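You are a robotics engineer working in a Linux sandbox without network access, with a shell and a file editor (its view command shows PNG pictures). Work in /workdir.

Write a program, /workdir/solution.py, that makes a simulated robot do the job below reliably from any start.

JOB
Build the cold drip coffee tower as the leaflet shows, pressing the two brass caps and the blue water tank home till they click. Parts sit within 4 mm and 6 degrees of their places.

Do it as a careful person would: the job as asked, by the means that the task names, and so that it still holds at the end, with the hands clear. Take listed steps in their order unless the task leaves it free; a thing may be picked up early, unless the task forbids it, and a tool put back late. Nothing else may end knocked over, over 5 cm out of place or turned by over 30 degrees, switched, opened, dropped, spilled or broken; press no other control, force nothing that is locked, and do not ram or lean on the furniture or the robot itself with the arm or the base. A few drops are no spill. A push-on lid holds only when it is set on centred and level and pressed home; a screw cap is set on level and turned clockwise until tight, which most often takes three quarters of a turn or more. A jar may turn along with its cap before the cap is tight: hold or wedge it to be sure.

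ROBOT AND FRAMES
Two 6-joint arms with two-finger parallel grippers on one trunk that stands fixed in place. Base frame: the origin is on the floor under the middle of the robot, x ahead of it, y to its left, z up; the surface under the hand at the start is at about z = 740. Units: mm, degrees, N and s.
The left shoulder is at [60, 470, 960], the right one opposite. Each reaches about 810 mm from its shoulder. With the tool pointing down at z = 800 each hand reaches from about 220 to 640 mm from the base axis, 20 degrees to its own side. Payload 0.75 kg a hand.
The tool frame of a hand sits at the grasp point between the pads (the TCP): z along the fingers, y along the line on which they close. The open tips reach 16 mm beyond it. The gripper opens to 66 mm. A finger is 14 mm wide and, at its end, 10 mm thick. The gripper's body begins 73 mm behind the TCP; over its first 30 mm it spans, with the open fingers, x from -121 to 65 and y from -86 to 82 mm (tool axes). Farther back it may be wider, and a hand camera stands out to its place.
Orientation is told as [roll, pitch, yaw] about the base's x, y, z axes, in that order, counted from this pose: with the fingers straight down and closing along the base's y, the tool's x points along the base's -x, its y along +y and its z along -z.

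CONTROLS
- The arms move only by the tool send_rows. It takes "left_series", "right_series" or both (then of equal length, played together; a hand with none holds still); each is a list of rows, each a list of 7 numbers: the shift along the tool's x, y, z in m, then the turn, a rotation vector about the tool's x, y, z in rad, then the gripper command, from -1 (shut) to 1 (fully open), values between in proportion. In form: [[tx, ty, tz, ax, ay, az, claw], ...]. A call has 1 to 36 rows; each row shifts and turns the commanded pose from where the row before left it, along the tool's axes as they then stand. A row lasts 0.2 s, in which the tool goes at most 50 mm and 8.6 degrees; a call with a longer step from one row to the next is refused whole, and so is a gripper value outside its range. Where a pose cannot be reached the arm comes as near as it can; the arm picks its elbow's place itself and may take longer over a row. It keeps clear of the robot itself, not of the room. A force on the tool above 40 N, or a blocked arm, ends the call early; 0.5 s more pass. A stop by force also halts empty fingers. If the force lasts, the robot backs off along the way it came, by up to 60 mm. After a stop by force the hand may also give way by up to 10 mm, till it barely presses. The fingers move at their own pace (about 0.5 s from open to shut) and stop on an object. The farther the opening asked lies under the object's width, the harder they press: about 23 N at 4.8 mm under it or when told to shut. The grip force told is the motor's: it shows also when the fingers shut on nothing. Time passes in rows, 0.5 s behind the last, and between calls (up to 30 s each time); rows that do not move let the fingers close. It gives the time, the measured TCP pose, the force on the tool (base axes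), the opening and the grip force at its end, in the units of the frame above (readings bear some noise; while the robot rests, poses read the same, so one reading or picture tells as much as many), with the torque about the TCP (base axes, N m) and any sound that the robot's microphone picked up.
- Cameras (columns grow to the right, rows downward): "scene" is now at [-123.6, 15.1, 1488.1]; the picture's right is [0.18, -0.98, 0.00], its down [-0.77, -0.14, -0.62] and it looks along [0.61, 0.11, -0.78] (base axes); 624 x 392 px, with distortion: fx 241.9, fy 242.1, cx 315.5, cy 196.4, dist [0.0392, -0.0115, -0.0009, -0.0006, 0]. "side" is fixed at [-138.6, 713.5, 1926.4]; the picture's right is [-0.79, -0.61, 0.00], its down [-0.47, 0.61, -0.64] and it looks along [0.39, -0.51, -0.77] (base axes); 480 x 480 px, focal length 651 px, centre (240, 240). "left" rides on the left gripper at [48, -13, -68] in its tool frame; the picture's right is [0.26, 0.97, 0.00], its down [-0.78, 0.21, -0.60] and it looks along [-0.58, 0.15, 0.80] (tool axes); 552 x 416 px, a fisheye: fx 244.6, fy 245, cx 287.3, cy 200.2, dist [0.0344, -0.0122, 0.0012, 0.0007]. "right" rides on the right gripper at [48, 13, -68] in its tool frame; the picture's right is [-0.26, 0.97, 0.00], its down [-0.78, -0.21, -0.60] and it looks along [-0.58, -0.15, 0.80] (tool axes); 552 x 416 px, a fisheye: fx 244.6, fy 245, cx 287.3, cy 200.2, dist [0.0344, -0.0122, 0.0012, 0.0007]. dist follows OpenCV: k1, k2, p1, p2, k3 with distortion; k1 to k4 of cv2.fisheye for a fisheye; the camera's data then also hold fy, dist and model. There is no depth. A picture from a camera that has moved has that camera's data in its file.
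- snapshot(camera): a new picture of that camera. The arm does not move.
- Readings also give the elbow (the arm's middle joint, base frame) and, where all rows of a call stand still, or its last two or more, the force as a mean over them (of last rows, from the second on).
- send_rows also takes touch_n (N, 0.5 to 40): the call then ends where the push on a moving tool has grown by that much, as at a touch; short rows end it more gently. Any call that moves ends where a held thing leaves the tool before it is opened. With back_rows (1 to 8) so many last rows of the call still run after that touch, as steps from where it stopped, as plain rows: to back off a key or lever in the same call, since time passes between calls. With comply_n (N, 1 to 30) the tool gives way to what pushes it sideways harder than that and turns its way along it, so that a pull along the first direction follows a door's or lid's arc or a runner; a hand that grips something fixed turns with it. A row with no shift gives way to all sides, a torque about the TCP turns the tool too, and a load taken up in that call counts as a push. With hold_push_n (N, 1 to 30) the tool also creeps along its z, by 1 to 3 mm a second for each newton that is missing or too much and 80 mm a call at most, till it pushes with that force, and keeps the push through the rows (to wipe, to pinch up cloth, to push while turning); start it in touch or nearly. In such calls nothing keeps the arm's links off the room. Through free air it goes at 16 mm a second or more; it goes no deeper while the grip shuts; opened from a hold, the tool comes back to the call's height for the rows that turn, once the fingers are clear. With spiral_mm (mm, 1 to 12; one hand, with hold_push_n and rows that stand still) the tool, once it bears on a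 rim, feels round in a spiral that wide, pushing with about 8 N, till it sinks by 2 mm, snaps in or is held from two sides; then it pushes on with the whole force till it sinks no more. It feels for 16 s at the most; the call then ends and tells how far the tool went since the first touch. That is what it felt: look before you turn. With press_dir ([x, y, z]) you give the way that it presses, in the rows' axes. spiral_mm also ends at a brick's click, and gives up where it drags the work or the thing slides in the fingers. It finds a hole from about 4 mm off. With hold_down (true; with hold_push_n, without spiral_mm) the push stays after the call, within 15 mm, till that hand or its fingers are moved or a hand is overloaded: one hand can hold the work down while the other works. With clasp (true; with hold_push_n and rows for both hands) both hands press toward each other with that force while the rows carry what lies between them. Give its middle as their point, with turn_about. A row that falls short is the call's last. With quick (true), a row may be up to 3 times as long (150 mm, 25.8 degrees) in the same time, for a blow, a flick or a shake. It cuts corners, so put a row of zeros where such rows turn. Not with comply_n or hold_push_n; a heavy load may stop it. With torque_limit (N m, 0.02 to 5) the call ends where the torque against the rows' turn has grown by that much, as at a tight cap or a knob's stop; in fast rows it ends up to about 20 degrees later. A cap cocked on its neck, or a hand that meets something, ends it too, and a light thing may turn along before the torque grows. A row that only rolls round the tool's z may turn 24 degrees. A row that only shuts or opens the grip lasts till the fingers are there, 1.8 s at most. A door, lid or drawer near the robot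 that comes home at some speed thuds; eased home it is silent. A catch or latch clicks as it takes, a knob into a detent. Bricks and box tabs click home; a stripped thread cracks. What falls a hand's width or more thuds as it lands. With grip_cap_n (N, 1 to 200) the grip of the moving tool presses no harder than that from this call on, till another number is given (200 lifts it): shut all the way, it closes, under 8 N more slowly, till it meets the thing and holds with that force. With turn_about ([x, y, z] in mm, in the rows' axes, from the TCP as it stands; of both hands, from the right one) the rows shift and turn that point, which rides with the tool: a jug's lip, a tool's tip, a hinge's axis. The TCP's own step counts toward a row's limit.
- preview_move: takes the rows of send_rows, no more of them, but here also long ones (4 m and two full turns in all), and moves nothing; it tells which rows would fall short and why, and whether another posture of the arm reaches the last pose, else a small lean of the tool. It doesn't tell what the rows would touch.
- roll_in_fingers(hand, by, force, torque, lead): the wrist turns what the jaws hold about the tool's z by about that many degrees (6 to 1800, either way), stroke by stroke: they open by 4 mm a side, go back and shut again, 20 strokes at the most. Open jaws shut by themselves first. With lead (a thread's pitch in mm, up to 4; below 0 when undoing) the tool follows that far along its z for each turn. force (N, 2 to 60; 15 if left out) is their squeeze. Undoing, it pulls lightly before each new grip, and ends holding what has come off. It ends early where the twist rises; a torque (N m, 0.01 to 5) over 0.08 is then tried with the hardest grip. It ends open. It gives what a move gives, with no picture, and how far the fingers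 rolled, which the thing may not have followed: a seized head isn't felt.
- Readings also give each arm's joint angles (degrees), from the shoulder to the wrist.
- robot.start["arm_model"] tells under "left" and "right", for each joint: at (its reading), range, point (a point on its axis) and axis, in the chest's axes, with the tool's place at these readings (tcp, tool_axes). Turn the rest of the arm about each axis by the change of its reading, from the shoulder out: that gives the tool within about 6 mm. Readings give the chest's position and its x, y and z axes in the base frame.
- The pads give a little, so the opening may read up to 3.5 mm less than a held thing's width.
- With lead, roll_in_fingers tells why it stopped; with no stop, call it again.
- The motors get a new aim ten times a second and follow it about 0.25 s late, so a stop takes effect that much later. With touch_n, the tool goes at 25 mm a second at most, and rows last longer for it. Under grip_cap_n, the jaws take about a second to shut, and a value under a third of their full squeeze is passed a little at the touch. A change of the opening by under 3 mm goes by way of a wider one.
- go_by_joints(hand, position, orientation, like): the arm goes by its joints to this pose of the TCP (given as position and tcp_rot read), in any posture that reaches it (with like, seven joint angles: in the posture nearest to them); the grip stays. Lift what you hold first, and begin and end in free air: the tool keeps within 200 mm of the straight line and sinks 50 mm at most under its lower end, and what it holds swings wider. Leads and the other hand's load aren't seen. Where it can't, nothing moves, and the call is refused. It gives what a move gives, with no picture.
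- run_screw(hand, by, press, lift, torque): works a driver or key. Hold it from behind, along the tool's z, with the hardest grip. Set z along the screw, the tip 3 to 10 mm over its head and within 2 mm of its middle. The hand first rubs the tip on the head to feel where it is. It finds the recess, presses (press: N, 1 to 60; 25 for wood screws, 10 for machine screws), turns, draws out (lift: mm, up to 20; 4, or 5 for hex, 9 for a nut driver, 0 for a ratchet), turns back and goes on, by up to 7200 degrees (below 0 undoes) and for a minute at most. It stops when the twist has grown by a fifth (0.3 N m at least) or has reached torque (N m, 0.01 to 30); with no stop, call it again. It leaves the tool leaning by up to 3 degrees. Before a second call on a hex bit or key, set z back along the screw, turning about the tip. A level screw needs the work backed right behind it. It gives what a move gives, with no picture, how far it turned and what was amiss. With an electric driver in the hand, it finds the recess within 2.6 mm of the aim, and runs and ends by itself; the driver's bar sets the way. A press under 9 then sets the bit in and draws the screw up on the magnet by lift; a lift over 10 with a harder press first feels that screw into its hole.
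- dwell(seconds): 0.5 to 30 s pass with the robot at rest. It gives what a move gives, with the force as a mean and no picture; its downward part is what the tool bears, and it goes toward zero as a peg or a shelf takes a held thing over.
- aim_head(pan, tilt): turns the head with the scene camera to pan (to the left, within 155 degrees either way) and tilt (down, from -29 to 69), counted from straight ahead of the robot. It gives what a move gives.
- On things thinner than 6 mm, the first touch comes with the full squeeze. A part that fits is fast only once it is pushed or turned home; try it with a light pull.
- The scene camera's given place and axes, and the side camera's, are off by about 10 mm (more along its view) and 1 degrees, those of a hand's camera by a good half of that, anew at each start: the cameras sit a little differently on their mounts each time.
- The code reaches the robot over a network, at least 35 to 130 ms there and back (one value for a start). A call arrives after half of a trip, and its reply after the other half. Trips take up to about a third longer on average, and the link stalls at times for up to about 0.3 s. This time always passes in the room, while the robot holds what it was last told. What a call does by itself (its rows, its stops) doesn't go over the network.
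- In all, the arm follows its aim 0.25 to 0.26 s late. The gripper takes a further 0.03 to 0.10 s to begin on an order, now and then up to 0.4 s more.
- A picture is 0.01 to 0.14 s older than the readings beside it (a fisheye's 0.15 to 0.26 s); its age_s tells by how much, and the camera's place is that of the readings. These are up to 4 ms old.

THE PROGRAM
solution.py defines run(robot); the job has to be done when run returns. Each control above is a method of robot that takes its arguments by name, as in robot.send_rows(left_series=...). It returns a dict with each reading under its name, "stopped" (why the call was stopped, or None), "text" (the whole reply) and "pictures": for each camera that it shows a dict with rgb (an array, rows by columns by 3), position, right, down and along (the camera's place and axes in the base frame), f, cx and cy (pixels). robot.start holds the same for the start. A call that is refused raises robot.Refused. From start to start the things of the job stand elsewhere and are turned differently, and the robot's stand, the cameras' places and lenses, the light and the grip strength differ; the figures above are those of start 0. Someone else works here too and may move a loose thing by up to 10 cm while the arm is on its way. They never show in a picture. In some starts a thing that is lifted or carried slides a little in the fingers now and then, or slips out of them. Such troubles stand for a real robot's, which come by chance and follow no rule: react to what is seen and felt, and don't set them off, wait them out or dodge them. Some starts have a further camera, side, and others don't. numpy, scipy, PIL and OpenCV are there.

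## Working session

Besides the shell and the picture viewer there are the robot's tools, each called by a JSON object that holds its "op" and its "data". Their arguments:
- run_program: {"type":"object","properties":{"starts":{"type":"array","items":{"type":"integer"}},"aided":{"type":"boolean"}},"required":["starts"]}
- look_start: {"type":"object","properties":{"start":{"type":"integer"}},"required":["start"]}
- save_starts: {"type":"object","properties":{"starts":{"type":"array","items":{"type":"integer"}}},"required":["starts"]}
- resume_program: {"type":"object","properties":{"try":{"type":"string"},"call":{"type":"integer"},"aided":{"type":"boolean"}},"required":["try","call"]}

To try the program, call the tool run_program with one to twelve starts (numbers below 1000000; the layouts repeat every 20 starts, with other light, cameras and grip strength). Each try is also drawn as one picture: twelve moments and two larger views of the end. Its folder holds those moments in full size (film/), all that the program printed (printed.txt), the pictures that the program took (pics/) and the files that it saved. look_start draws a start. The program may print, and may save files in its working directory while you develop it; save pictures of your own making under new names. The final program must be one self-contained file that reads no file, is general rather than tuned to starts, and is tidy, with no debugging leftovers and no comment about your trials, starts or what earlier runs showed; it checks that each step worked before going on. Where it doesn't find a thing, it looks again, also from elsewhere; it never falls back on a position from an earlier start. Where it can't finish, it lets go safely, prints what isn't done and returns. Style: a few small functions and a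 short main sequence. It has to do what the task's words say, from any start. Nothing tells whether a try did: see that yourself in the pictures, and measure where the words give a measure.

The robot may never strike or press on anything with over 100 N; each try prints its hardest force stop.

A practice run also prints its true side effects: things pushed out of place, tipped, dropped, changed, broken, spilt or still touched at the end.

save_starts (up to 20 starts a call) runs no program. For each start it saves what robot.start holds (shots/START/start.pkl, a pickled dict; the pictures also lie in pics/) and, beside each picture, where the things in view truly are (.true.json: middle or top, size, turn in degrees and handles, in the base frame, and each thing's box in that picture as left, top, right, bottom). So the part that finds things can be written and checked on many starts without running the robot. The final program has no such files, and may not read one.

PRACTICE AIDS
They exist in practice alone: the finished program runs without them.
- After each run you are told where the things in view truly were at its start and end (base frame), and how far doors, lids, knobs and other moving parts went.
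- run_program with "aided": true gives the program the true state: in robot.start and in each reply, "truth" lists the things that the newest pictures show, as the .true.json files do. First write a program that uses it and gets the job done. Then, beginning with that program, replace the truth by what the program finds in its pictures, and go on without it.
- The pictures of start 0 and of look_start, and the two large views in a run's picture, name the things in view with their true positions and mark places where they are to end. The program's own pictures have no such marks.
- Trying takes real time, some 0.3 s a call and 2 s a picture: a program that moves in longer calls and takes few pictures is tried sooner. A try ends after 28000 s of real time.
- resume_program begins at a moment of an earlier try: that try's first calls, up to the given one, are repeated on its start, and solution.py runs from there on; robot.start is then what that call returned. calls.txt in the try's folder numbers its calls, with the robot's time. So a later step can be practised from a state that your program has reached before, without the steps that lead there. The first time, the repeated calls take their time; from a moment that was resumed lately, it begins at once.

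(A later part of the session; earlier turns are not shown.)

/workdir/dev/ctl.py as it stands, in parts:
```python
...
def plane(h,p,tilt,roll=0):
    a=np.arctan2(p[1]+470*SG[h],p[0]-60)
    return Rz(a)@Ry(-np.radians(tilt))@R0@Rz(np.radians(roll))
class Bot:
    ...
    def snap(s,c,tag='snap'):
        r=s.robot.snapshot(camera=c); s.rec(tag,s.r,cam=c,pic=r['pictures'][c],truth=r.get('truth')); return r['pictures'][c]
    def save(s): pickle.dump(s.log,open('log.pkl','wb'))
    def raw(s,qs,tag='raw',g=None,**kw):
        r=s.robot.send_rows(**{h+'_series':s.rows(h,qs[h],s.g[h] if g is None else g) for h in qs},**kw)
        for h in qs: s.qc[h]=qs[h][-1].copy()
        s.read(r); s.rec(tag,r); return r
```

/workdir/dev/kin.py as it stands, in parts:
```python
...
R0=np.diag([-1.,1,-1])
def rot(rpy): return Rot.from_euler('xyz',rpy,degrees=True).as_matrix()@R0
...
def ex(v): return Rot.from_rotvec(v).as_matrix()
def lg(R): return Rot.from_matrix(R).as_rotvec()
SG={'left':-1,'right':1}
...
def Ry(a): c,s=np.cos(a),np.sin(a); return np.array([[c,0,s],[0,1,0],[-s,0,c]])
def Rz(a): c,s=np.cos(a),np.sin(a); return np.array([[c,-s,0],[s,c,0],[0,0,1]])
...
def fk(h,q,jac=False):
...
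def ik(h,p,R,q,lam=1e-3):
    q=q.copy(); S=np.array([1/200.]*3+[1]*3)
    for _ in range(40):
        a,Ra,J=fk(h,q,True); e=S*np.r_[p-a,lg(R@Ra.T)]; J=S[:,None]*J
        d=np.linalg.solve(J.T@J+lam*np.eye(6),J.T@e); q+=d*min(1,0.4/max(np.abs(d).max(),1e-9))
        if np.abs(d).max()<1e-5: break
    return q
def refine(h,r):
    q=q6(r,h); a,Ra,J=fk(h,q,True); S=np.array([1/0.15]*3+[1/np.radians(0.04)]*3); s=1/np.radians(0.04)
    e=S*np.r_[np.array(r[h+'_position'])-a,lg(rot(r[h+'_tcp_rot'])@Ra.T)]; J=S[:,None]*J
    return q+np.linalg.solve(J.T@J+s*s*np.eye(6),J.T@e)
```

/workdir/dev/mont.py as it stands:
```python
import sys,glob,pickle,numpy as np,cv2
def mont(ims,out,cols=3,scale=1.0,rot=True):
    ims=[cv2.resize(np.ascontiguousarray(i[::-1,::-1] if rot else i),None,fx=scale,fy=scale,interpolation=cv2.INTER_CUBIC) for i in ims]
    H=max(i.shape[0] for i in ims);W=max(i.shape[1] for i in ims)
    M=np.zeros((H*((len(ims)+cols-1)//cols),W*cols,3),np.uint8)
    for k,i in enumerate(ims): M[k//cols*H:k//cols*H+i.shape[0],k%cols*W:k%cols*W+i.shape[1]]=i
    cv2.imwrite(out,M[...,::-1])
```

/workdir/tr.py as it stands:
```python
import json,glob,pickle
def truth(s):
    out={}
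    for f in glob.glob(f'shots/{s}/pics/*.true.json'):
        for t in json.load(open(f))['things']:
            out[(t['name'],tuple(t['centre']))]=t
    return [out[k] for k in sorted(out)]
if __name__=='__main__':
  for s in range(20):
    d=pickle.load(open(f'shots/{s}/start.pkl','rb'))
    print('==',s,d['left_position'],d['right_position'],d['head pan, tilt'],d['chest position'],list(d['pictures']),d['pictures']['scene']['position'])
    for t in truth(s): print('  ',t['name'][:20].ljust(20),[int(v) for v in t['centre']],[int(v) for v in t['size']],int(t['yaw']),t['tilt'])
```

```bash
cd /workdir; python3 - <<'E'
import sys; sys.path.insert(0,'dev')
from mont import *
np.set_printoptions(suppress=True,linewidth=200,precision=2)
for run in ['006_start41','006_start18']:
  L=pickle.load(open(f'runs/{run}/log.pkl','rb'))
  for h in ['left','right']:
    for j in range(5):
        o=[]
        for sg in (1,-1):
            S=[l for l in L if l['tag']==('j',j,sg)]
            o.append(np.degrees([(l['qc'][h]-l['q'][h])[j] for l in S]))
        print(run[4:],h,j,*o)
P=[l['pic']['rgb'] for l in L if 'pic' in l]
mont(P[:5]+P[-4:-3],'v/a.png',3,1.15)
E
```

```text
start41 left 0 [0.57 0.52 0.51 0.34 0.47 0.49 0.52 0.52 0.53] [-0.06  0.09  0.15  0.16  0.21  0.17  0.1   0.15  0.17]
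start41 left 1 [-0.14 -0.14 -0.25 -0.17 -0.37 -0.25 -0.16 -0.57 -0.53] [-2.72 -2.75 -2.49 -2.54 -2.63 -2.75 -2.6  -2.71 -2.73]
start41 left 2 [ 0.03  0.12  0.04 -0.04 -0.15 -0.21 -0.3  -0.21 -0.28] [-1.06 -0.76 -0.82 -0.91 -0.76 -0.85 -0.96 -1.   -1.1 ]
start41 left 3 [-1.07 -1.04 -1.32 -1.19 -1.07 -0.95 -0.83 -1.1  -0.98] [-1.3  -1.38 -1.5  -1.56 -1.67 -1.36 -1.48 -1.6  -1.73]
start41 left 4 [-0.08 -0.03  0.1   0.16  0.27  0.39 -0.26  0.06  0.18] [-0.43 -0.55 -0.67 -0.1  -0.22 -0.34  0.06 -0.06 -0.18]
start41 right 0 [0.24 0.25 0.25 0.27 0.26 0.37 0.3  0.23 0.26] [0.18 0.13 0.16 0.23 0.27 0.24 0.2  0.16 0.05]
start41 right 1 [1.07 1.06 0.61 0.73 0.75 0.63 0.55 0.55 0.62] [-1.56 -1.57 -1.7  -1.69 -1.78 -1.78 -1.68 -1.61 -1.71]
start41 right 2 [0.38 0.37 0.33 0.11 0.23 0.35 0.48 0.59 0.5 ] [-0.8  -0.52 -0.45 -0.44 -0.36 -0.09 -0.05 -0.12 -0.24]
start41 right 3 [ 0.16  0.08  0.    0.12 -0.26 -0.23 -0.11  0.01 -0.36] [-0.35 -0.47 -0.2  -0.22 -0.34 -0.47 -0.4  -0.52 -0.64]
start41 right 4 [ 0.47  0.42  0.43  0.54 -0.23 -0.11  0.    0.11  0.23] [-0.63 -0.64 -0.41 -0.51 -0.68 -0.78 -0.77 -0.69 -0.42]
start18 left 0 [0.47 0.46 0.57 0.59 0.49 0.56 0.59 0.57 0.55] [0.04 0.1  0.11 0.23 0.2  0.2  0.19 0.22 0.15]
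start18 left 1 [-0.18 -0.19 -0.07 -0.46 -0.32 -0.22 -0.11 -0.04 -0.46] [-2.69 -2.52 -2.58 -2.45 -2.53 -2.61 -2.56 -2.69 -2.53]
start18 left 2 [ 0.52  0.24  0.02  0.08 -0.05 -0.01 -0.09  0.04  0.16] [-0.53 -0.34 -0.39 -0.52 -0.61 -0.47 -0.28 -0.4  -0.1 ]
start18 left 3 [-0.82 -0.69 -1.1  -0.99 -1.06 -0.94 -1.02 -0.9  -0.97] [-1.51 -1.43 -1.41 -1.33 -1.45 -1.27 -1.39 -1.51 -1.29]
start18 left 4 [0.1  0.21 0.36 0.37 0.49 0.51 0.07 0.12 0.24] [-0.85 -0.64 -0.69 -0.62 -0.74 -0.72 -0.74 -0.77 -0.73]
start18 right 0 [0.24 0.19 0.18 0.24 0.2  0.2  0.25 0.35 0.46] [0.01 0.17 0.29 0.17 0.07 0.07 0.12 0.16 0.11]
start18 right 1 [0.72 0.66 0.74 0.71 0.35 0.43 0.52 0.58 0.66] [-1.96 -2.03 -2.02 -2.11 -1.97 -1.96 -2.06 -1.76 -1.83]
start18 right 2 [0.91 0.65 0.44 0.44 0.55 0.62 0.72 0.74 0.68] [-0.26 -0.23 -0.11 -0.12 -0.21 -0.3  -0.34 -0.36 -0.11]
start18 right 3 [-0.29 -0.22 -0.1  -0.61 -0.49 -0.37 -0.25 -0.33 -0.21] [-0.68 -0.46 -0.58 -0.7  -0.82 -0.64 -0.76 -0.89 -0.29]
start18 right 4 [ 0.26  0.27  0.09  0.15  0.26  0.37 -0.46 -0.32 -0.23] [-0.49 -0.61 -0.73 -0.82 -0.09 -0.15 -0.24 -0.36 -0.46]
```

View /workdir/v/a.png

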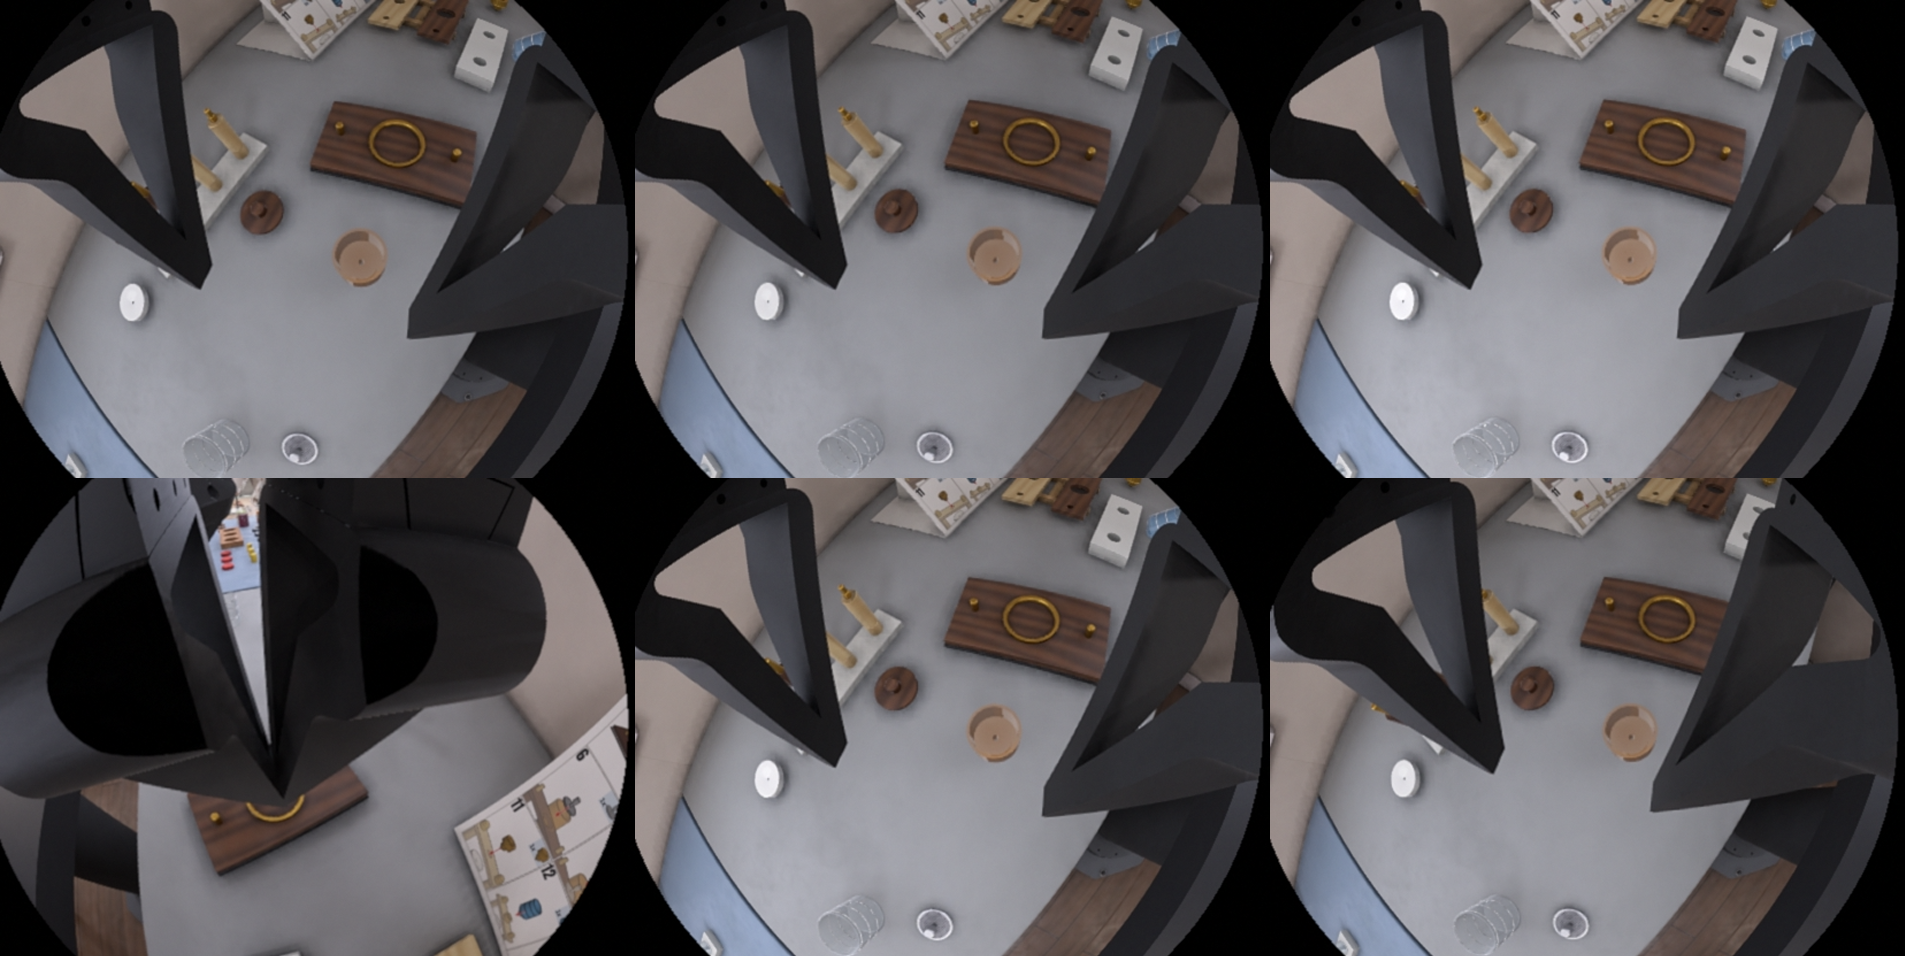

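```bash
cd /workdir; cat > solution.py <<'E'
import sys; sys.path.insert(0,'/workdir/dev')
from ctl import *
def run(robot):
    b=Bot(robot)
    def go(h,p,R,g=1):
        p=np.array(p,float); b.go(h,p,R,g)
    rng=np.random.default_rng(1)
    try:
        for g in (-0.5,0,0.5,1):
            b.raw({h:[b.qc[h]]*3 for h in SG},g=g); b.snap('left','fing'); b.snap('right','fing')
        go('right',[450,-190,1000],rot([0,0,0]))
        go('left',[450,30,1050],Rz(-np.pi/2)@Ry(-np.radians(55))@R0)
        b.snap('left','hand')
        go('right',[450,-190,1000],rot([0,0,90])); b.snap('left','hand')
        go('right',[450,-190,1000],rot([0,0,90]),-1); b.snap('left','hand')
        for h in SG:
            o='left' if h=='right' else 'right'
            go(o,[350,-450*SG[o],1050],plane(o,[350,-450*SG[o]],0))
            n=0
            while n<28:
                p=np.array([rng.uniform(250,560),-SG[h]*rng.uniform(-120,330),rng.uniform(885,1080)])
                tilt=rng.uniform(-10,50); roll=rng.choice([0,rng.uniform(-80,80)])
                R=Rz(np.radians(roll))@plane(h,p,tilt) if rng.random()<0.4 else plane(h,p,tilt,roll)
                q=ik(h,p,R,np.radians([40*SG[h],20,70,0,60,0]))
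                if np.linalg.norm(fk(h,q)[0]-p)>0.5 or abs(q[4])<0.3 or q[2]<0.3 or abs(q[3])>1.3 or abs(q[5])>2.2: continue
                if min((p+R@[x,y,-73])[2] for x in (-121,65) for y in (-86,86))<900: continue
                c=p+R@[48,0,-68]; d=np.array([400,0,760])-c
                if (R@[-.58,0,.8])@d/np.linalg.norm(d)<0.75: continue
                go(h,p,R); b.snap(h,'cal'); n+=1
    finally:
        b.save()
E
```

```text
(no output)
```

{"op": "run_program", "data": {"starts": [1,21,41], "aided": true}}

```text
start 1: the program ran to its end; ended at 187 s after 133 calls; force stops 0; side effects: none; picture: runs/007_start1/film.png
truly, at the start (base frame, mm): coffee tower base middle [369.0, 48.0, 759.0], turned -89.0 degrees; dark tower post middle [684.0, 285.0, 811.0], turned -115.0 degrees; pale tower post middle [635.0, 179.0, 802.0], turned -115.0 degrees; dark tower post middle [660.0, 232.0, 811.0], turned -115.0 degrees; pale tower post middle [611.0, 127.0, 802.0], turned -115.0 degrees; dark tower shelf middle [472.0, -329.0, 758.0], turned -85.0 degrees; pale tower shelf middle [562.0, -321.0, 758.0], turned -85.0 degrees; small glass beaker middle [395.0, -154.0, 775.0], turned -90.0 degrees; amber coffee funnel middle [586.0, 22.0, 770.0], turned 172.0 degrees; steel filter disc middle [379.0, 245.0, 754.0], turned -4.0 degrees; white drip dish middle [314.0, -152.0, 748.0], turned -92.0 degrees; brass drip nozzle middle [502.0, -97.0, 757.0], turned 140.0 degrees; wooden tank lid middle [482.0, 254.0, 753.0], turned 80.0 degrees; brass post cap middle [530.0, 79.0, 750.0], turned 172.0 degrees; brass post cap middle [493.0, -153.0, 750.0], turned 77.0 degrees; blue water tank middle [287.0, -288.0, 776.0], turned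 -41.0 degrees
truly, at the end (base frame, mm): coffee tower base middle [369.0, 48.0, 759.0], turned -89.0 degrees; dark tower post middle [684.0, 285.0, 811.0], turned -115.0 degrees; pale tower post middle [635.0, 179.0, 802.0], turned -115.0 degrees; dark tower post middle [660.0, 232.0, 811.0], turned -115.0 degrees; pale tower post middle [611.0, 127.0, 802.0], turned -115.0 degrees; dark tower shelf middle [472.0, -329.0, 758.0], turned -85.0 degrees; pale tower shelf middle [562.0, -321.0, 758.0], turned -85.0 degrees; small glass beaker middle [395.0, -154.0, 775.0], turned -90.0 degrees; amber coffee funnel middle [586.0, 22.0, 770.0], turned 172.0 degrees; steel filter disc middle [379.0, 245.0, 754.0], turned -4.0 degrees; white drip dish middle [314.0, -152.0, 748.0], turned -92.0 degrees; brass drip nozzle middle [502.0, -97.0, 757.0], turned 140.0 degrees; wooden tank lid middle [482.0, 254.0, 753.0], turned 80.0 degrees; brass post cap middle [530.0, 79.0, 750.0], turned 172.0 degrees; brass post cap middle [493.0, -153.0, 750.0], turned 77.0 degrees; blue water tank middle [287.0, -288.0, 776.0], turned -41.0 degrees

start 21: the program ran to its end; ended at 185 s after 133 calls; force stops 0; side effects: none; picture: runs/007_start21/film.png
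truly, at the start (base frame, mm): coffee tower base middle [369.0, 48.0, 759.0], turned -89.0 degrees; dark tower post middle [684.0, 285.0, 811.0], turned -115.0 degrees; pale tower post middle [635.0, 179.0, 802.0], turned -115.0 degrees; dark tower post middle [660.0, 232.0, 811.0], turned -115.0 degrees; pale tower post middle [611.0, 127.0, 802.0], turned -115.0 degrees; dark tower shelf middle [472.0, -329.0, 758.0], turned -85.0 degrees; pale tower shelf middle [562.0, -321.0, 758.0], turned -85.0 degrees; small glass beaker middle [395.0, -154.0, 775.0], turned -90.0 degrees; amber coffee funnel middle [586.0, 22.0, 770.0], turned 172.0 degrees; steel filter disc middle [379.0, 245.0, 754.0], turned -4.0 degrees; white drip dish middle [314.0, -152.0, 748.0], turned -92.0 degrees; brass drip nozzle middle [502.0, -97.0, 757.0], turned 140.0 degrees; wooden tank lid middle [482.0, 254.0, 753.0], turned 80.0 degrees; brass post cap middle [530.0, 79.0, 750.0], turned 172.0 degrees; brass post cap middle [493.0, -153.0, 750.0], turned 77.0 degrees; blue water tank middle [287.0, -288.0, 776.0], turned -41.0 degrees
truly, at the end (base frame, mm): coffee tower base middle [369.0, 48.0, 759.0], turned -89.0 degrees; dark tower post middle [684.0, 285.0, 811.0], turned -115.0 degrees; pale tower post middle [635.0, 179.0, 802.0], turned -115.0 degrees; dark tower post middle [660.0, 232.0, 811.0], turned -115.0 degrees; pale tower post middle [611.0, 127.0, 802.0], turned -115.0 degrees; dark tower shelf middle [472.0, -329.0, 758.0], turned -85.0 degrees; pale tower shelf middle [562.0, -321.0, 758.0], turned -85.0 degrees; small glass beaker middle [395.0, -154.0, 775.0], turned -90.0 degrees; amber coffee funnel middle [586.0, 22.0, 770.0], turned 172.0 degrees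; steel filter disc middle [379.0, 245.0, 754.0], turned -4.0 degrees; white drip dish middle [314.0, -152.0, 748.0], turned -92.0 degrees; brass drip nozzle middle [502.0, -97.0, 757.0], turned 140.0 degrees; wooden tank lid middle [482.0, 254.0, 753.0], turned 80.0 degrees; brass post cap middle [530.0, 79.0, 750.0], turned 172.0 degrees; brass post cap middle [493.0, -153.0, 750.0], turned 77.0 degrees; blue water tank middle [287.0, -288.0, 776.0], turned -41.0 degrees

start 41: the program ran to its end; ended at 182 s after 133 calls; force stops 0; side effects: none; picture: runs/007_start41/film.png
truly, at the start (base frame, mm): coffee tower base middle [369.0, 48.0, 759.0], turned -89.0 degrees; dark tower post middle [684.0, 284.0, 811.0], turned -115.0 degrees; pale tower post middle [635.0, 179.0, 802.0], turned -115.0 degrees; dark tower post middle [660.0, 232.0, 811.0], turned -115.0 degrees; pale tower post middle [611.0, 127.0, 802.0], turned -115.0 degrees; dark tower shelf middle [472.0, -329.0, 758.0], turned -85.0 degrees; pale tower shelf middle [561.0, -321.0, 758.0], turned -85.0 degrees; small glass beaker middle [395.0, -154.0, 775.0], turned -90.0 degrees; amber coffee funnel middle [586.0, 22.0, 770.0], turned 172.0 degrees; steel filter disc middle [379.0, 245.0, 754.0], turned -4.0 degrees; white drip dish middle [314.0, -152.0, 748.0], turned -92.0 degrees; brass drip nozzle middle [502.0, -97.0, 757.0], turned 140.0 degrees; wooden tank lid middle [482.0, 254.0, 753.0], turned 80.0 degrees; brass post cap middle [530.0, 79.0, 750.0], turned 172.0 degrees; brass post cap middle [493.0, -153.0, 750.0], turned 77.0 degrees; blue water tank middle [287.0, -288.0, 776.0], turned -41.0 degrees
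truly, at the end (base frame, mm): coffee tower base middle [369.0, 48.0, 759.0], turned -89.0 degrees; dark tower post middle [684.0, 284.0, 811.0], turned -115.0 degrees; pale tower post middle [635.0, 179.0, 802.0], turned -115.0 degrees; dark tower post middle [660.0, 232.0, 811.0], turned -115.0 degrees; pale tower post middle [611.0, 127.0, 802.0], turned -115.0 degrees; dark tower shelf middle [472.0, -329.0, 758.0], turned -85.0 degrees; pale tower shelf middle [561.0, -321.0, 758.0], turned -85.0 degrees; small glass beaker middle [395.0, -154.0, 775.0], turned -90.0 degrees; amber coffee funnel middle [586.0, 22.0, 770.0], turned 172.0 degrees; steel filter disc middle [379.0, 245.0, 754.0], turned -4.0 degrees; white drip dish middle [314.0, -152.0, 748.0], turned -92.0 degrees; brass drip nozzle middle [502.0, -97.0, 757.0], turned 140.0 degrees; wooden tank lid middle [482.0, 254.0, 753.0], turned 80.0 degrees; brass post cap middle [530.0, 79.0, 750.0], turned 172.0 degrees; brass post cap middle [493.0, -153.0, 750.0], turned 77.0 degrees; blue water tank middle [287.0, -288.0, 776.0], turned -41.0 degrees
```

```bash
cd /workdir; python3 - <<'E'
import sys; sys.path.insert(0,'dev')
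from mont import *
L=pickle.load(open(f'runs/007_start41/log.pkl','rb'))
print(L[-1]['wall']-L[0]['wall'], np.median([b['wall']-a['wall'] for a,b in zip(L,L[1:]) if 'pic' in b]), np.median([b['wall']-a['wall'] for a,b in zip(L,L[1:]) if 'pic' not in b]))
P=[(255*(l['pic']['rgb']/255)**0.6).astype(np.uint8) for l in L if 'pic' in l and l['tag']=='hand']
mont([p[20:380,100:460] for p in P],'v/a.png',3,1.8)
E
```

```text
179.99251699447632 1.1902103424072266 1.3346586227416992
```

View /workdir/v/a.png

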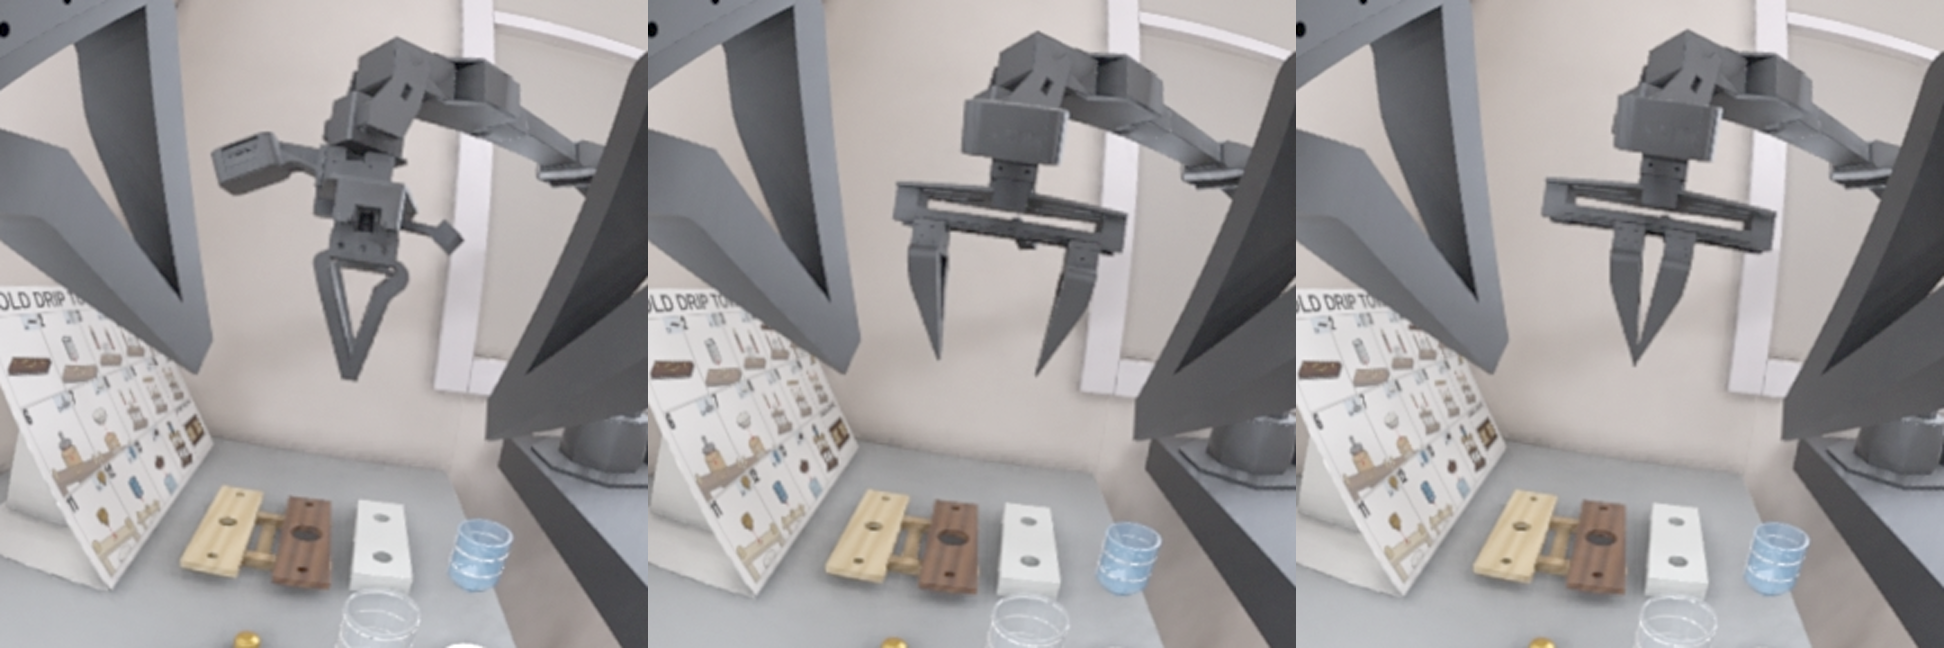

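```bash
cd /workdir; cat > dev/cam.py <<'E'
import numpy as np, cv2
from kin import *
class Cam:
    def __init__(s,pic):
        s.pic=pic; s.rgb=pic['rgb']; s.p=np.array(pic['position'],float)
        U,_,V=np.linalg.svd(np.array([pic['right'],pic['down'],pic['along']],float).T); s.R=U@V
        s.f=np.array([pic['f'],pic.get('fy',pic['f'])]); s.c=np.array([pic['cx'],pic['cy']]); s.k=np.array(pic.get('dist',np.zeros(5))); s.fish=pic.get('model')=='fisheye'
    def pix(s,C):
        k=s.k
        if s.fish:
            r=np.hypot(C[...,0],C[...,1])+1e-9; t=np.arctan2(r,C[...,2]); u=t*t
            return C[...,:2]*(t*(1+u*(k[0]+u*(k[1]+u*(k[2]+u*k[3]))))/r)[...,None]*s.f+s.c
        z=np.maximum(C[...,2],1e-3); x=C[...,0]/z; y=C[...,1]/z; u=x*x+y*y; g=1+u*(k[0]+u*(k[1]+u*k[4]))
        return np.stack([x*g+2*k[2]*x*y+k[3]*(u+2*x*x),y*g+k[2]*(u+2*y*y)+2*k[3]*x*y],-1)*s.f+s.c
    def proj(s,P): return s.pix((np.asarray(P,float)-s.p)@s.R)
    def sample(s,uv,img=None):
        uv=uv.astype(np.float32); return cv2.remap(s.rgb if img is None else img,uv[...,0],uv[...,1],cv2.INTER_CUBIC)
def ortho(c,o,a,b,ra,rb,ppm,grid=10,gam=0.7):
    A,B=np.meshgrid(np.arange(ra[0],ra[1],1/ppm),np.arange(rb[0],rb[1],1/ppm))
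    im=c.sample(c.proj(np.asarray(o)+A[...,None]*a+B[...,None]*b)); im=(255*(im/255)**gam).astype(np.uint8); g=im.copy()
    for v in range(int(np.ceil(ra[0]/grid))*grid,int(ra[1]),grid):
        x=int((v-ra[0])*ppm); cv2.line(g,(x,0),(x,9999),(255,0,0) if v==0 else (0,120,255),1)
        if v%(2*grid)==0: cv2.putText(im,str(v),(x+1,12),0,0.4,(255,0,0)); cv2.putText(g,str(v),(x+1,12),0,0.4,(255,0,0))
    for v in range(int(np.ceil(rb[0]/grid))*grid,int(rb[1]),grid):
        y=int((v-rb[0])*ppm); cv2.line(g,(0,y),(9999,y),(255,0,0) if v==0 else (0,120,255),1)
        if v%(2*grid)==0: cv2.putText(im,str(v),(1,y-1),0,0.4,(255,0,0)); cv2.putText(g,str(v),(1,y-1),0,0.4,(255,0,0))
    return cv2.addWeighted(im,0.7,g,0.3,0)
E
python3 - <<'E'
import sys; sys.path.insert(0,'dev')
from mont import *
from cam import *
L=pickle.load(open(f'runs/007_start41/log.pkl','rb'))
H=[l for l in L if 'pic' in l and l['tag']=='hand']; o=[]
for i,l in enumerate(H):
    p,R=fk('right',l['q']['right']); c=Cam(l['pic'])
    o.append(ortho(c,p,R[:,0 if i==0 else 1],R[:,2],(-150,110) if i==0 else (-110,110),(-260,40),2.7))
cv2.imwrite('v/a.png',np.hstack(o)[...,::-1])
E
```

```text
(no output)
```

View /workdir/v/a.png

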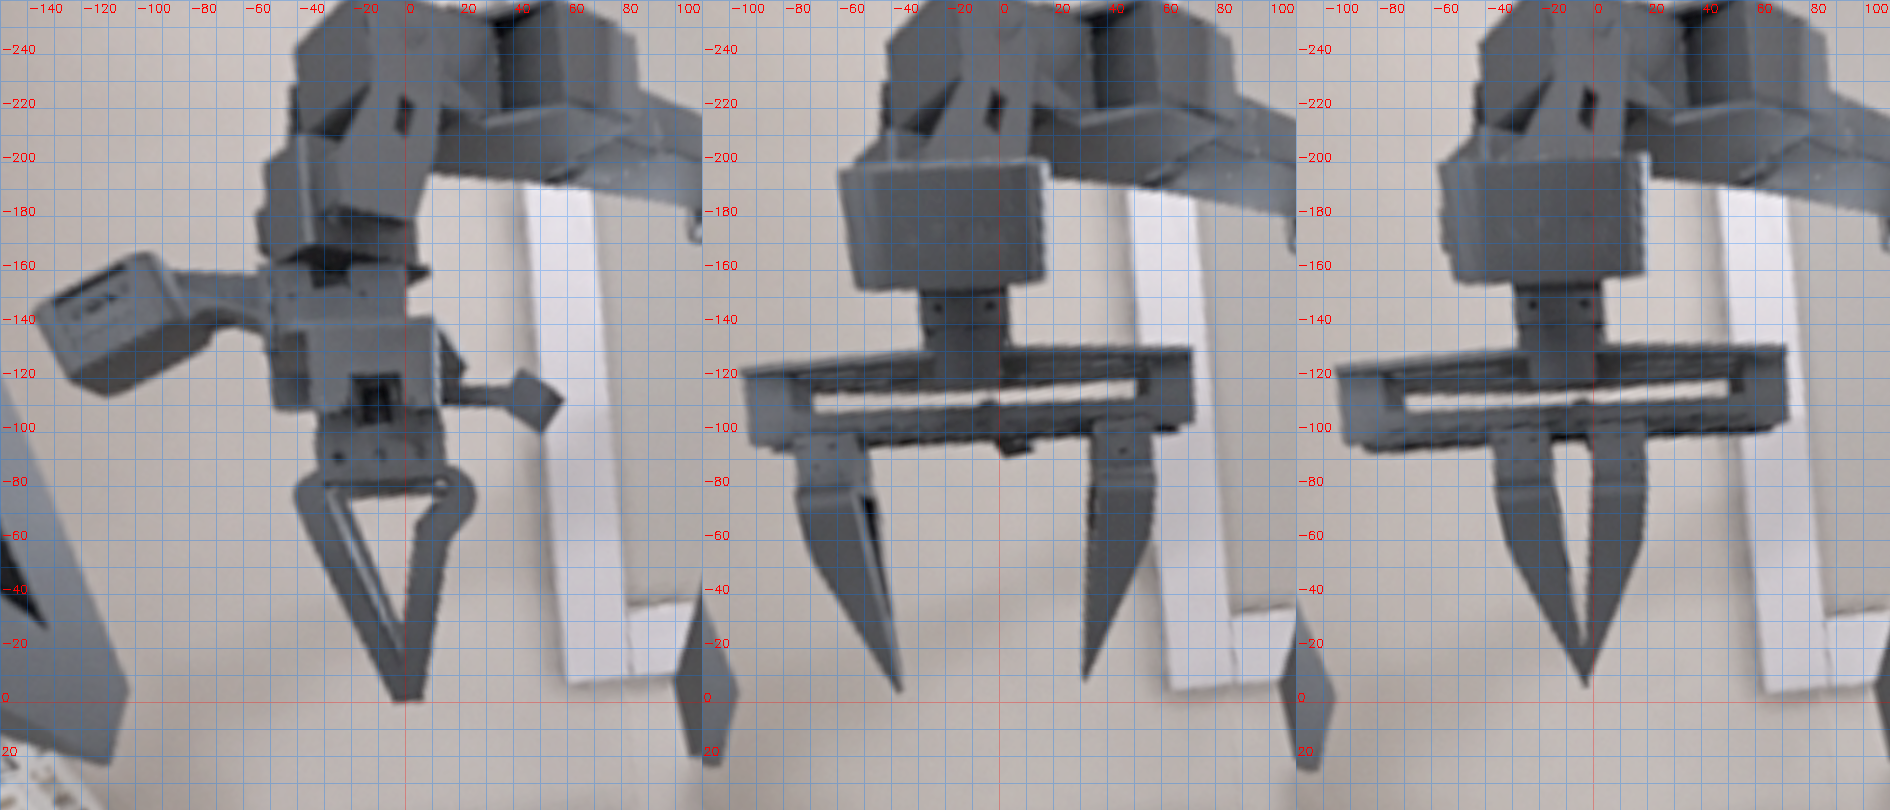

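```bash
cd /workdir
cat > dev/vis.py <<'E'
import numpy as np, cv2
from kin import *
from cam import Cam, ortho
def pose(x,y,z,yaw=0):
    T=np.eye(4); T[:3,:3]=Rz(np.radians(yaw)); T[:3,3]=x,y,z; return T
def pt(T,P): return np.asarray(P)@T[:3,:3].T+T[:3,3]
def inv(T):
    A=np.eye(4); A[:3,:3]=T[:3,:3].T; A[:3,3]=-T[:3,:3].T@T[:3,3]; return A
def mk(p,R):
    T=np.eye(4); T[:3,:3]=R; T[:3,3]=p; return T
# shape items: ('rev',cx,[(r,z)..]), ('ring',cx,r,z), ('box',hx,hy,z0,z1)
def contour(shape,eye,step):
    P=[];T=[];I=[]
    def line(a,b,i):
        a,b=np.array(a,float),np.array(b,float); L=np.linalg.norm(b-a); n=int(L/step)
        if n<1: return
        t=(np.arange(n)+.5)/n; P.append(a+t[:,None]*(b-a)); T.append(np.tile((b-a)/L,(n,1))); I.extend([i]*n)
    def ring(cx,r,z,i):
        n=max(8,int(2*np.pi*r/step)); a=np.arange(n)*2*np.pi/n; c,s=np.cos(a),np.sin(a)
        P.append(np.c_[cx+r*c,r*s,z+0*a]); T.append(np.c_[-s,c,0*a]); I.extend([i]*n)
    for k,it in enumerate(shape):
        if it[0]=='ring': ring(*it[1:],(k,0))
        elif it[0]=='box':
            _,x,y,z0,z1=it; C=[(x,y),(-x,y),(-x,-y),(x,-y)]
            for j,(a,b) in enumerate(zip(C,C[1:]+C[:1])):
                line((*a,z1),(*b,z1),(k,j%2)); line((*a,z0),(*b,z0),(k,2+j%2)); line((*a,z0),(*a,z1),(k,4))
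        else:
            _,cx,pr=it; d=np.hypot(eye[0]-cx,eye[1]); az=np.arctan2(eye[1],eye[0]-cx)
            for j,(r,z) in enumerate(pr): ring(cx,r,z,(k,j))
            for j,((r0,z0),(r1,z1)) in enumerate(zip(pr,pr[1:])):
                if z1<=z0: continue
                c=(r0+(r1-r0)*(eye[2]-z0)/(z1-z0))/d
                if abs(c)<1:
                    for a in (az+np.arccos(c),az-np.arccos(c)):
                        line((cx+r0*np.cos(a),r0*np.sin(a),z0),(cx+r1*np.cos(a),r1*np.sin(a),z1),(k,100+j))
    return np.vstack(P),np.vstack(T),np.array(I)
def hidden(shape,P,eye,grow=-0.35):
    D=eye-P; D=np.where(np.abs(D)<1e-9,1e-9,D); out=np.zeros(len(P),bool)
    def slab(i,a,b):
        u,v=(a-grow-P[:,i])/D[:,i],(b+grow-P[:,i])/D[:,i]; return np.minimum(u,v),np.maximum(u,v)
    for it in shape:
        if it[0]=='box':
            S=[slab(0,-it[1],it[1]),slab(1,-it[2],it[2]),slab(2,it[3],it[4])]
            out|=np.maximum(np.max([s[0] for s in S],0),0)<np.minimum(np.min([s[1] for s in S],0),1)
        elif it[0]=='rev':
            x,y=P[:,0]-it[1],P[:,1]; a=D[:,0]**2+D[:,1]**2; b=(x*D[:,0]+y*D[:,1])/a
            for (r0,z0),(r1,z1) in zip(it[2],it[2][1:]):
                if z1<=z0: continue
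                q=b*b-(x*x+y*y-(min(r0,r1)+grow)**2)/a; w=np.sqrt(np.maximum(q,0)); lo,hi=slab(2,z0,z1)
                out|=(q>0)&(np.maximum(np.maximum(lo,-b-w),0)<np.minimum(np.minimum(hi,-b+w),1))
    return out
def prep(c):
    f=np.log(cv2.GaussianBlur(c.rgb.astype(np.float32),(0,0),0.7)+12)
    l=f.mean(2); c.feat=np.dstack([l,1.6*(f[...,0]-f[...,2]),1.6*(f[...,1]-l)*1.5])
    c.gx=cv2.Sobel(c.feat,-1,1,0,ksize=3)/8; c.gy=cv2.Sobel(c.feat,-1,0,1,ksize=3)/8
    c.ok=np.ones(l.shape,bool)
    if c.fish:
        v,u=np.mgrid[:l.shape[0],:l.shape[1]]; c.ok&=np.hypot(u-c.c[0],v-c.c[1])<270
    c.ok[:3]=c.ok[-3:]=False; c.ok[:,:3]=c.ok[:,-3:]=False
    return c
def at(img,uv):
    s=uv.shape[:-1]; u=uv.reshape(s[0],-1,2).astype(np.float32)
    return cv2.remap(img,u[...,0],u[...,1],cv2.INTER_LINEAR,borderMode=cv2.BORDER_REPLICATE).reshape(s+img.shape[2:])
def normals(c,P,T):
    uv=c.proj(P); t=c.proj(P+0.2*T)-uv; t/=np.linalg.norm(t,axis=-1,keepdims=True)+1e-12
    return uv,np.stack([-t[...,1],t[...,0]],-1)
def visible(c,objs,i,px=3):
    shape,T,clear=objs[i]; eye=pt(inv(T),c.p); step=max(0.8,np.linalg.norm(eye)/c.f[0]*px)
    P,Tn,I=contour(shape,eye,step); W=pt(T,P); uv=c.proj(W)
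    ok=at(c.ok.astype(np.float32),uv)>0.99
    for s,A,cl in objs:
        if not cl: ok&=~hidden(s,pt(inv(A),W),pt(inv(A),c.p),-0.35 if A is T else 1.0)
    return P[ok],Tn[ok],I[ok]
def match(c,uv,n,rad):
    s=np.arange(-rad-1,rad+1.01,0.5); Q=uv[:,None]+s[:,None]*n[:,None]; t=np.stack([n[:,1],-n[:,0]],-1)[:,None]
    g=sum(at(c.gx,Q+k*t)*n[:,None,:1]+at(c.gy,Q+k*t)*n[:,None,1:] for k in (-1,0,1))/3
    m=np.linalg.norm(g,axis=-1); pk=np.zeros_like(m); pk[:,1:-1]=m[:,1:-1]*((m[:,1:-1]>=m[:,2:])&(m[:,1:-1]>m[:,:-2]))
    k=np.clip(np.argmax(pk/(pk+0.05)*np.exp(-0.5*(s/(rad*0.8))**2),1),1,len(s)-2); i=np.arange(len(k))
    a,b,d=m[i,k-1],m[i,k],m[i,k+1]; off=s[k]+0.25*np.clip((a-d)/np.minimum(a-2*b+d,-1e-9),-2,2)
    st=pk[i,k]; return off,st**2/(st**2+0.02**2)
def resp(c,uv,n):
    gx,gy=at(c.gx,uv),at(c.gy,uv)
    a=np.linalg.norm(gx*n[...,:1]+gy*n[...,1:],axis=-1); b=np.linalg.norm(gx*n[...,1:]-gy*n[...,:1],axis=-1)
    a=np.maximum(a-b,0); return a/(a+0.03)
def draw(c,objs,scale=2,idx=None):
    im=cv2.resize(c.rgb,None,fx=scale,fy=scale,interpolation=cv2.INTER_CUBIC)
    for i in (range(len(objs)) if idx is None else idx):
        P,_,_=visible(c,objs,i,3)
        for u,v in c.proj(pt(objs[i][1],P)): cv2.circle(im,(int(round((u+.5)*scale-.5)),int(round((v+.5)*scale-.5))),0 if scale<3 else 1,(0,255,0),-1)
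    return im
SH={'base':[('box',100,55,0,5),('box',98,53,5,20),('rev',72,[(5,20),(5,37)]),('rev',-72,[(5,20),(5,37)]),('ring',0,34,25),('ring',0,30,25)],
'dark post':[('rev',0,[(10.5,0),(10.5,92),(5,92),(5,118)])],
'pale post':[('rev',0,[(10.5,0),(10.5,80),(5,80),(5,89),(4,89),(4,99)])],
'dark shelf':[('box',90,28,0,9),('ring',72,6,9),('ring',-72,6,9),('ring',0,18,9)],
'pale shelf':[('box',90,28,0,9),('ring',72,6,9),('ring',-72,6,9),('ring',0,10,9)],
'beaker':[('rev',0,[(28,0),(28,70)])],
'funnel':[('rev',0,[(17,0),(17,15),(26,15),(26,60)])],
'filter':[('rev',0,[(21.5,0),(21.5,3),(3,3),(3,14),(6,14),(6,28)])],
'dish':[('rev',0,[(22,0),(22,7),(27.5,7),(27.5,17)])],
'cap':[('rev',0,[(11,0),(11,15),(5,20)])],
'nozzle':[('rev',0,[(4,0),(4,8),(9,8),(9,18),(18,18),(18,34)]),('ring',0,10,34)],
'tank':[('rev',0,[(9,0),(9,12),(29,12),(29,72)])],
'lid':[('rev',0,[(25,0),(25,6),(29,6),(29,12),(9,12),(9,26)])]}
CLEAR=('beaker','funnel','tank')
def kind(n):
    w=n.split()
    if w[1]=='tower' and w[0] in('dark','pale'): return w[0]+' '+w[2]
    return 'filter' if 'filter' in n else w[-1]
def objs_of(truth):
    return [(SH[kind(t['name'])],pose(*t['centre'][:2],t['foot_top_z'][0],t['yaw']),kind(t['name']) in CLEAR) for t in truth],[kind(t['name']) for t in truth]
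def fitcam(c,objs,use,coarse=True):
    def pts():
        A=[(visible(c,objs,i),objs[i][1]) for i in use]
        return np.vstack([pt(T,v[0]) for v,T in A]),np.vstack([v[1]@T[:3,:3].T for v,T in A])
    if coarse:
        for rng,st in ((7,1.0),(1.2,0.4)):
            P,T=pts(); P,T=P[::2],T[::2]; uv,n=normals(c,P,T); C=(P-c.p)@c.R
            g=np.radians(np.arange(-rng,rng+.01,st)); best=(-1,)
            for z in g[::2] if st>.5 else g:
                V=np.array([[x,y,z] for x in g for y in g]); M=Rot.from_rotvec(V).as_matrix()
                s=resp(c,c.pix(np.einsum('nj,mjk->mnk',C,M)),n[None]).mean(1)
                if s.max()>best[0]: best=(s.max(),M[s.argmax()])
            c.R=c.R@best[1]
    for rad in (7,5,4,3,2,2,1.5):
        P,T=pts(); uv,n=normals(c,P,T); off,w=match(c,uv,n,rad); C=(P-c.p)@c.R
        J=np.array([((c.pix(C-np.eye(3)[k]*.1)-uv)*n).sum(1)/.1 for k in range(3)]+[((c.pix(C@ex(np.eye(3)[k]*1e-3))-uv)*n).sum(1)/1e-3 for k in range(3)]).T
        x=np.zeros(6)
        for _ in range(6):
            r=off-J@x; ww=w/(1+(r/(rad*0.3))**2); H=J.T@(J*ww[:,None])+np.diag([.01]*3+[10]*3); x=np.linalg.solve(H,J.T@(ww*off))
        c.p=c.p+c.R@x[:3]; c.R=c.R@ex(x[3:])
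    return ww.mean(),len(ww),H
E
cat > dev/t1.py <<'E'
import sys; sys.path.insert(0,'/workdir/dev'); sys.path.insert(0,'/workdir')
from vis import *; from mont import *; from tr import truth
np.set_printoptions(suppress=True,linewidth=200,precision=2)
objs,names=objs_of(truth(41%20))
L=pickle.load(open('runs/005_start41/log.pkl','rb')); P=[l for l in L if 'pic' in l][:-3]; ims=[]; cams=[]
for l in P:
    c=prep(Cam(l['pic'])); dark=(c.rgb.max(2)<95)&(c.rgb[...,0].astype(int)-c.rgb[...,2]<8)
    c.ok&=~cv2.dilate(cv2.morphologyEx(dark.astype(np.uint8),cv2.MORPH_OPEN,np.ones((9,9))),np.ones((7,7))).astype(bool)
    p0,Ra=c.p.copy(),c.R.copy(); r=fitcam(c,objs,range(len(objs)))
    print(l['cam'],round(r[0],2),r[1],c.p-p0,np.degrees(lg(c.R@Ra.T))); ims.append(draw(c,objs,2)[100:700,200:940]); cams.append((c.p,c.R))
pickle.dump(cams,open('v/cams005.pkl','wb'))
mont([ims[i] for i in (1,5,7,10,14,15)],'v/a.png',3,0.9)
E
time python3 dev/t1.py
```

```text
right 0.4 965 [-4.02  5.16  0.53] [-0.78 -2.08  1.11]
right 0.4 1123 [-4.93  2.98  2.01] [-0.38 -1.87  1.84]
right 0.44 1353 [-8.55  0.74 -1.97] [-0.11 -2.62  0.96]
right 0.43 1287 [-6.78  4.09  1.27] [-0.5  -1.93  1.47]
right 0.3 1016 [-1.48  0.8   0.1 ] [1.9  0.54 2.14]
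right 0.26 880 [-2.04  2.16 -1.84] [1.06 0.09 1.24]
right 0.55 682 [-5.03  8.85  0.37] [-1.58 -1.97  1.38]
right 0.55 629 [-2.01  3.53  0.69] [-1.   -1.44  1.46]
right 0.58 670 [-8.65  3.83 -1.  ] [-1.49 -1.49  1.28]
left 0.44 1280 [4.37 3.43 2.86] [ 1.61 -4.73 -3.89]
left 0.46 1342 [3.81 0.52 5.12] [ 1.53 -4.16 -5.23]
left 0.4 1469 [ 1.37 -1.49  3.23] [ 1.9  -3.75 -7.  ]
left 0.36 770 [1.55 4.07 3.9 ] [ 1.98 -3.34 -6.8 ]
left 0.42 964 [-2.04  1.65  4.24] [ 1.8  -2.29 -6.85]
left 0.42 782 [-1.61 -0.51  6.16] [ 4.58 -0.73 -6.87]
left 0.38 662 [-2.48 -0.76  5.77] [ 3.34 -3.45 -5.94]
left 0.42 720 [-6.02  0.28 -1.32] [ 3.54 -5.13 -4.55]
left 0.55 524 [-2.62 -1.85 -3.24] [ 3.74 -5.36 -3.69]
left 0.44 560 [-3.47 -2.82  1.37] [ 4.85 -4.77 -4.52]
left 0.39 386 [-6.85 -0.79  2.58] [ 5.18 -4.38 -4.23]
left 0.43 813 [-0.69  2.34  1.93] [ 4.38 -4.32 -4.39]
real	0m31.611s
user	0m30.969s
sys	0m0.575s
```

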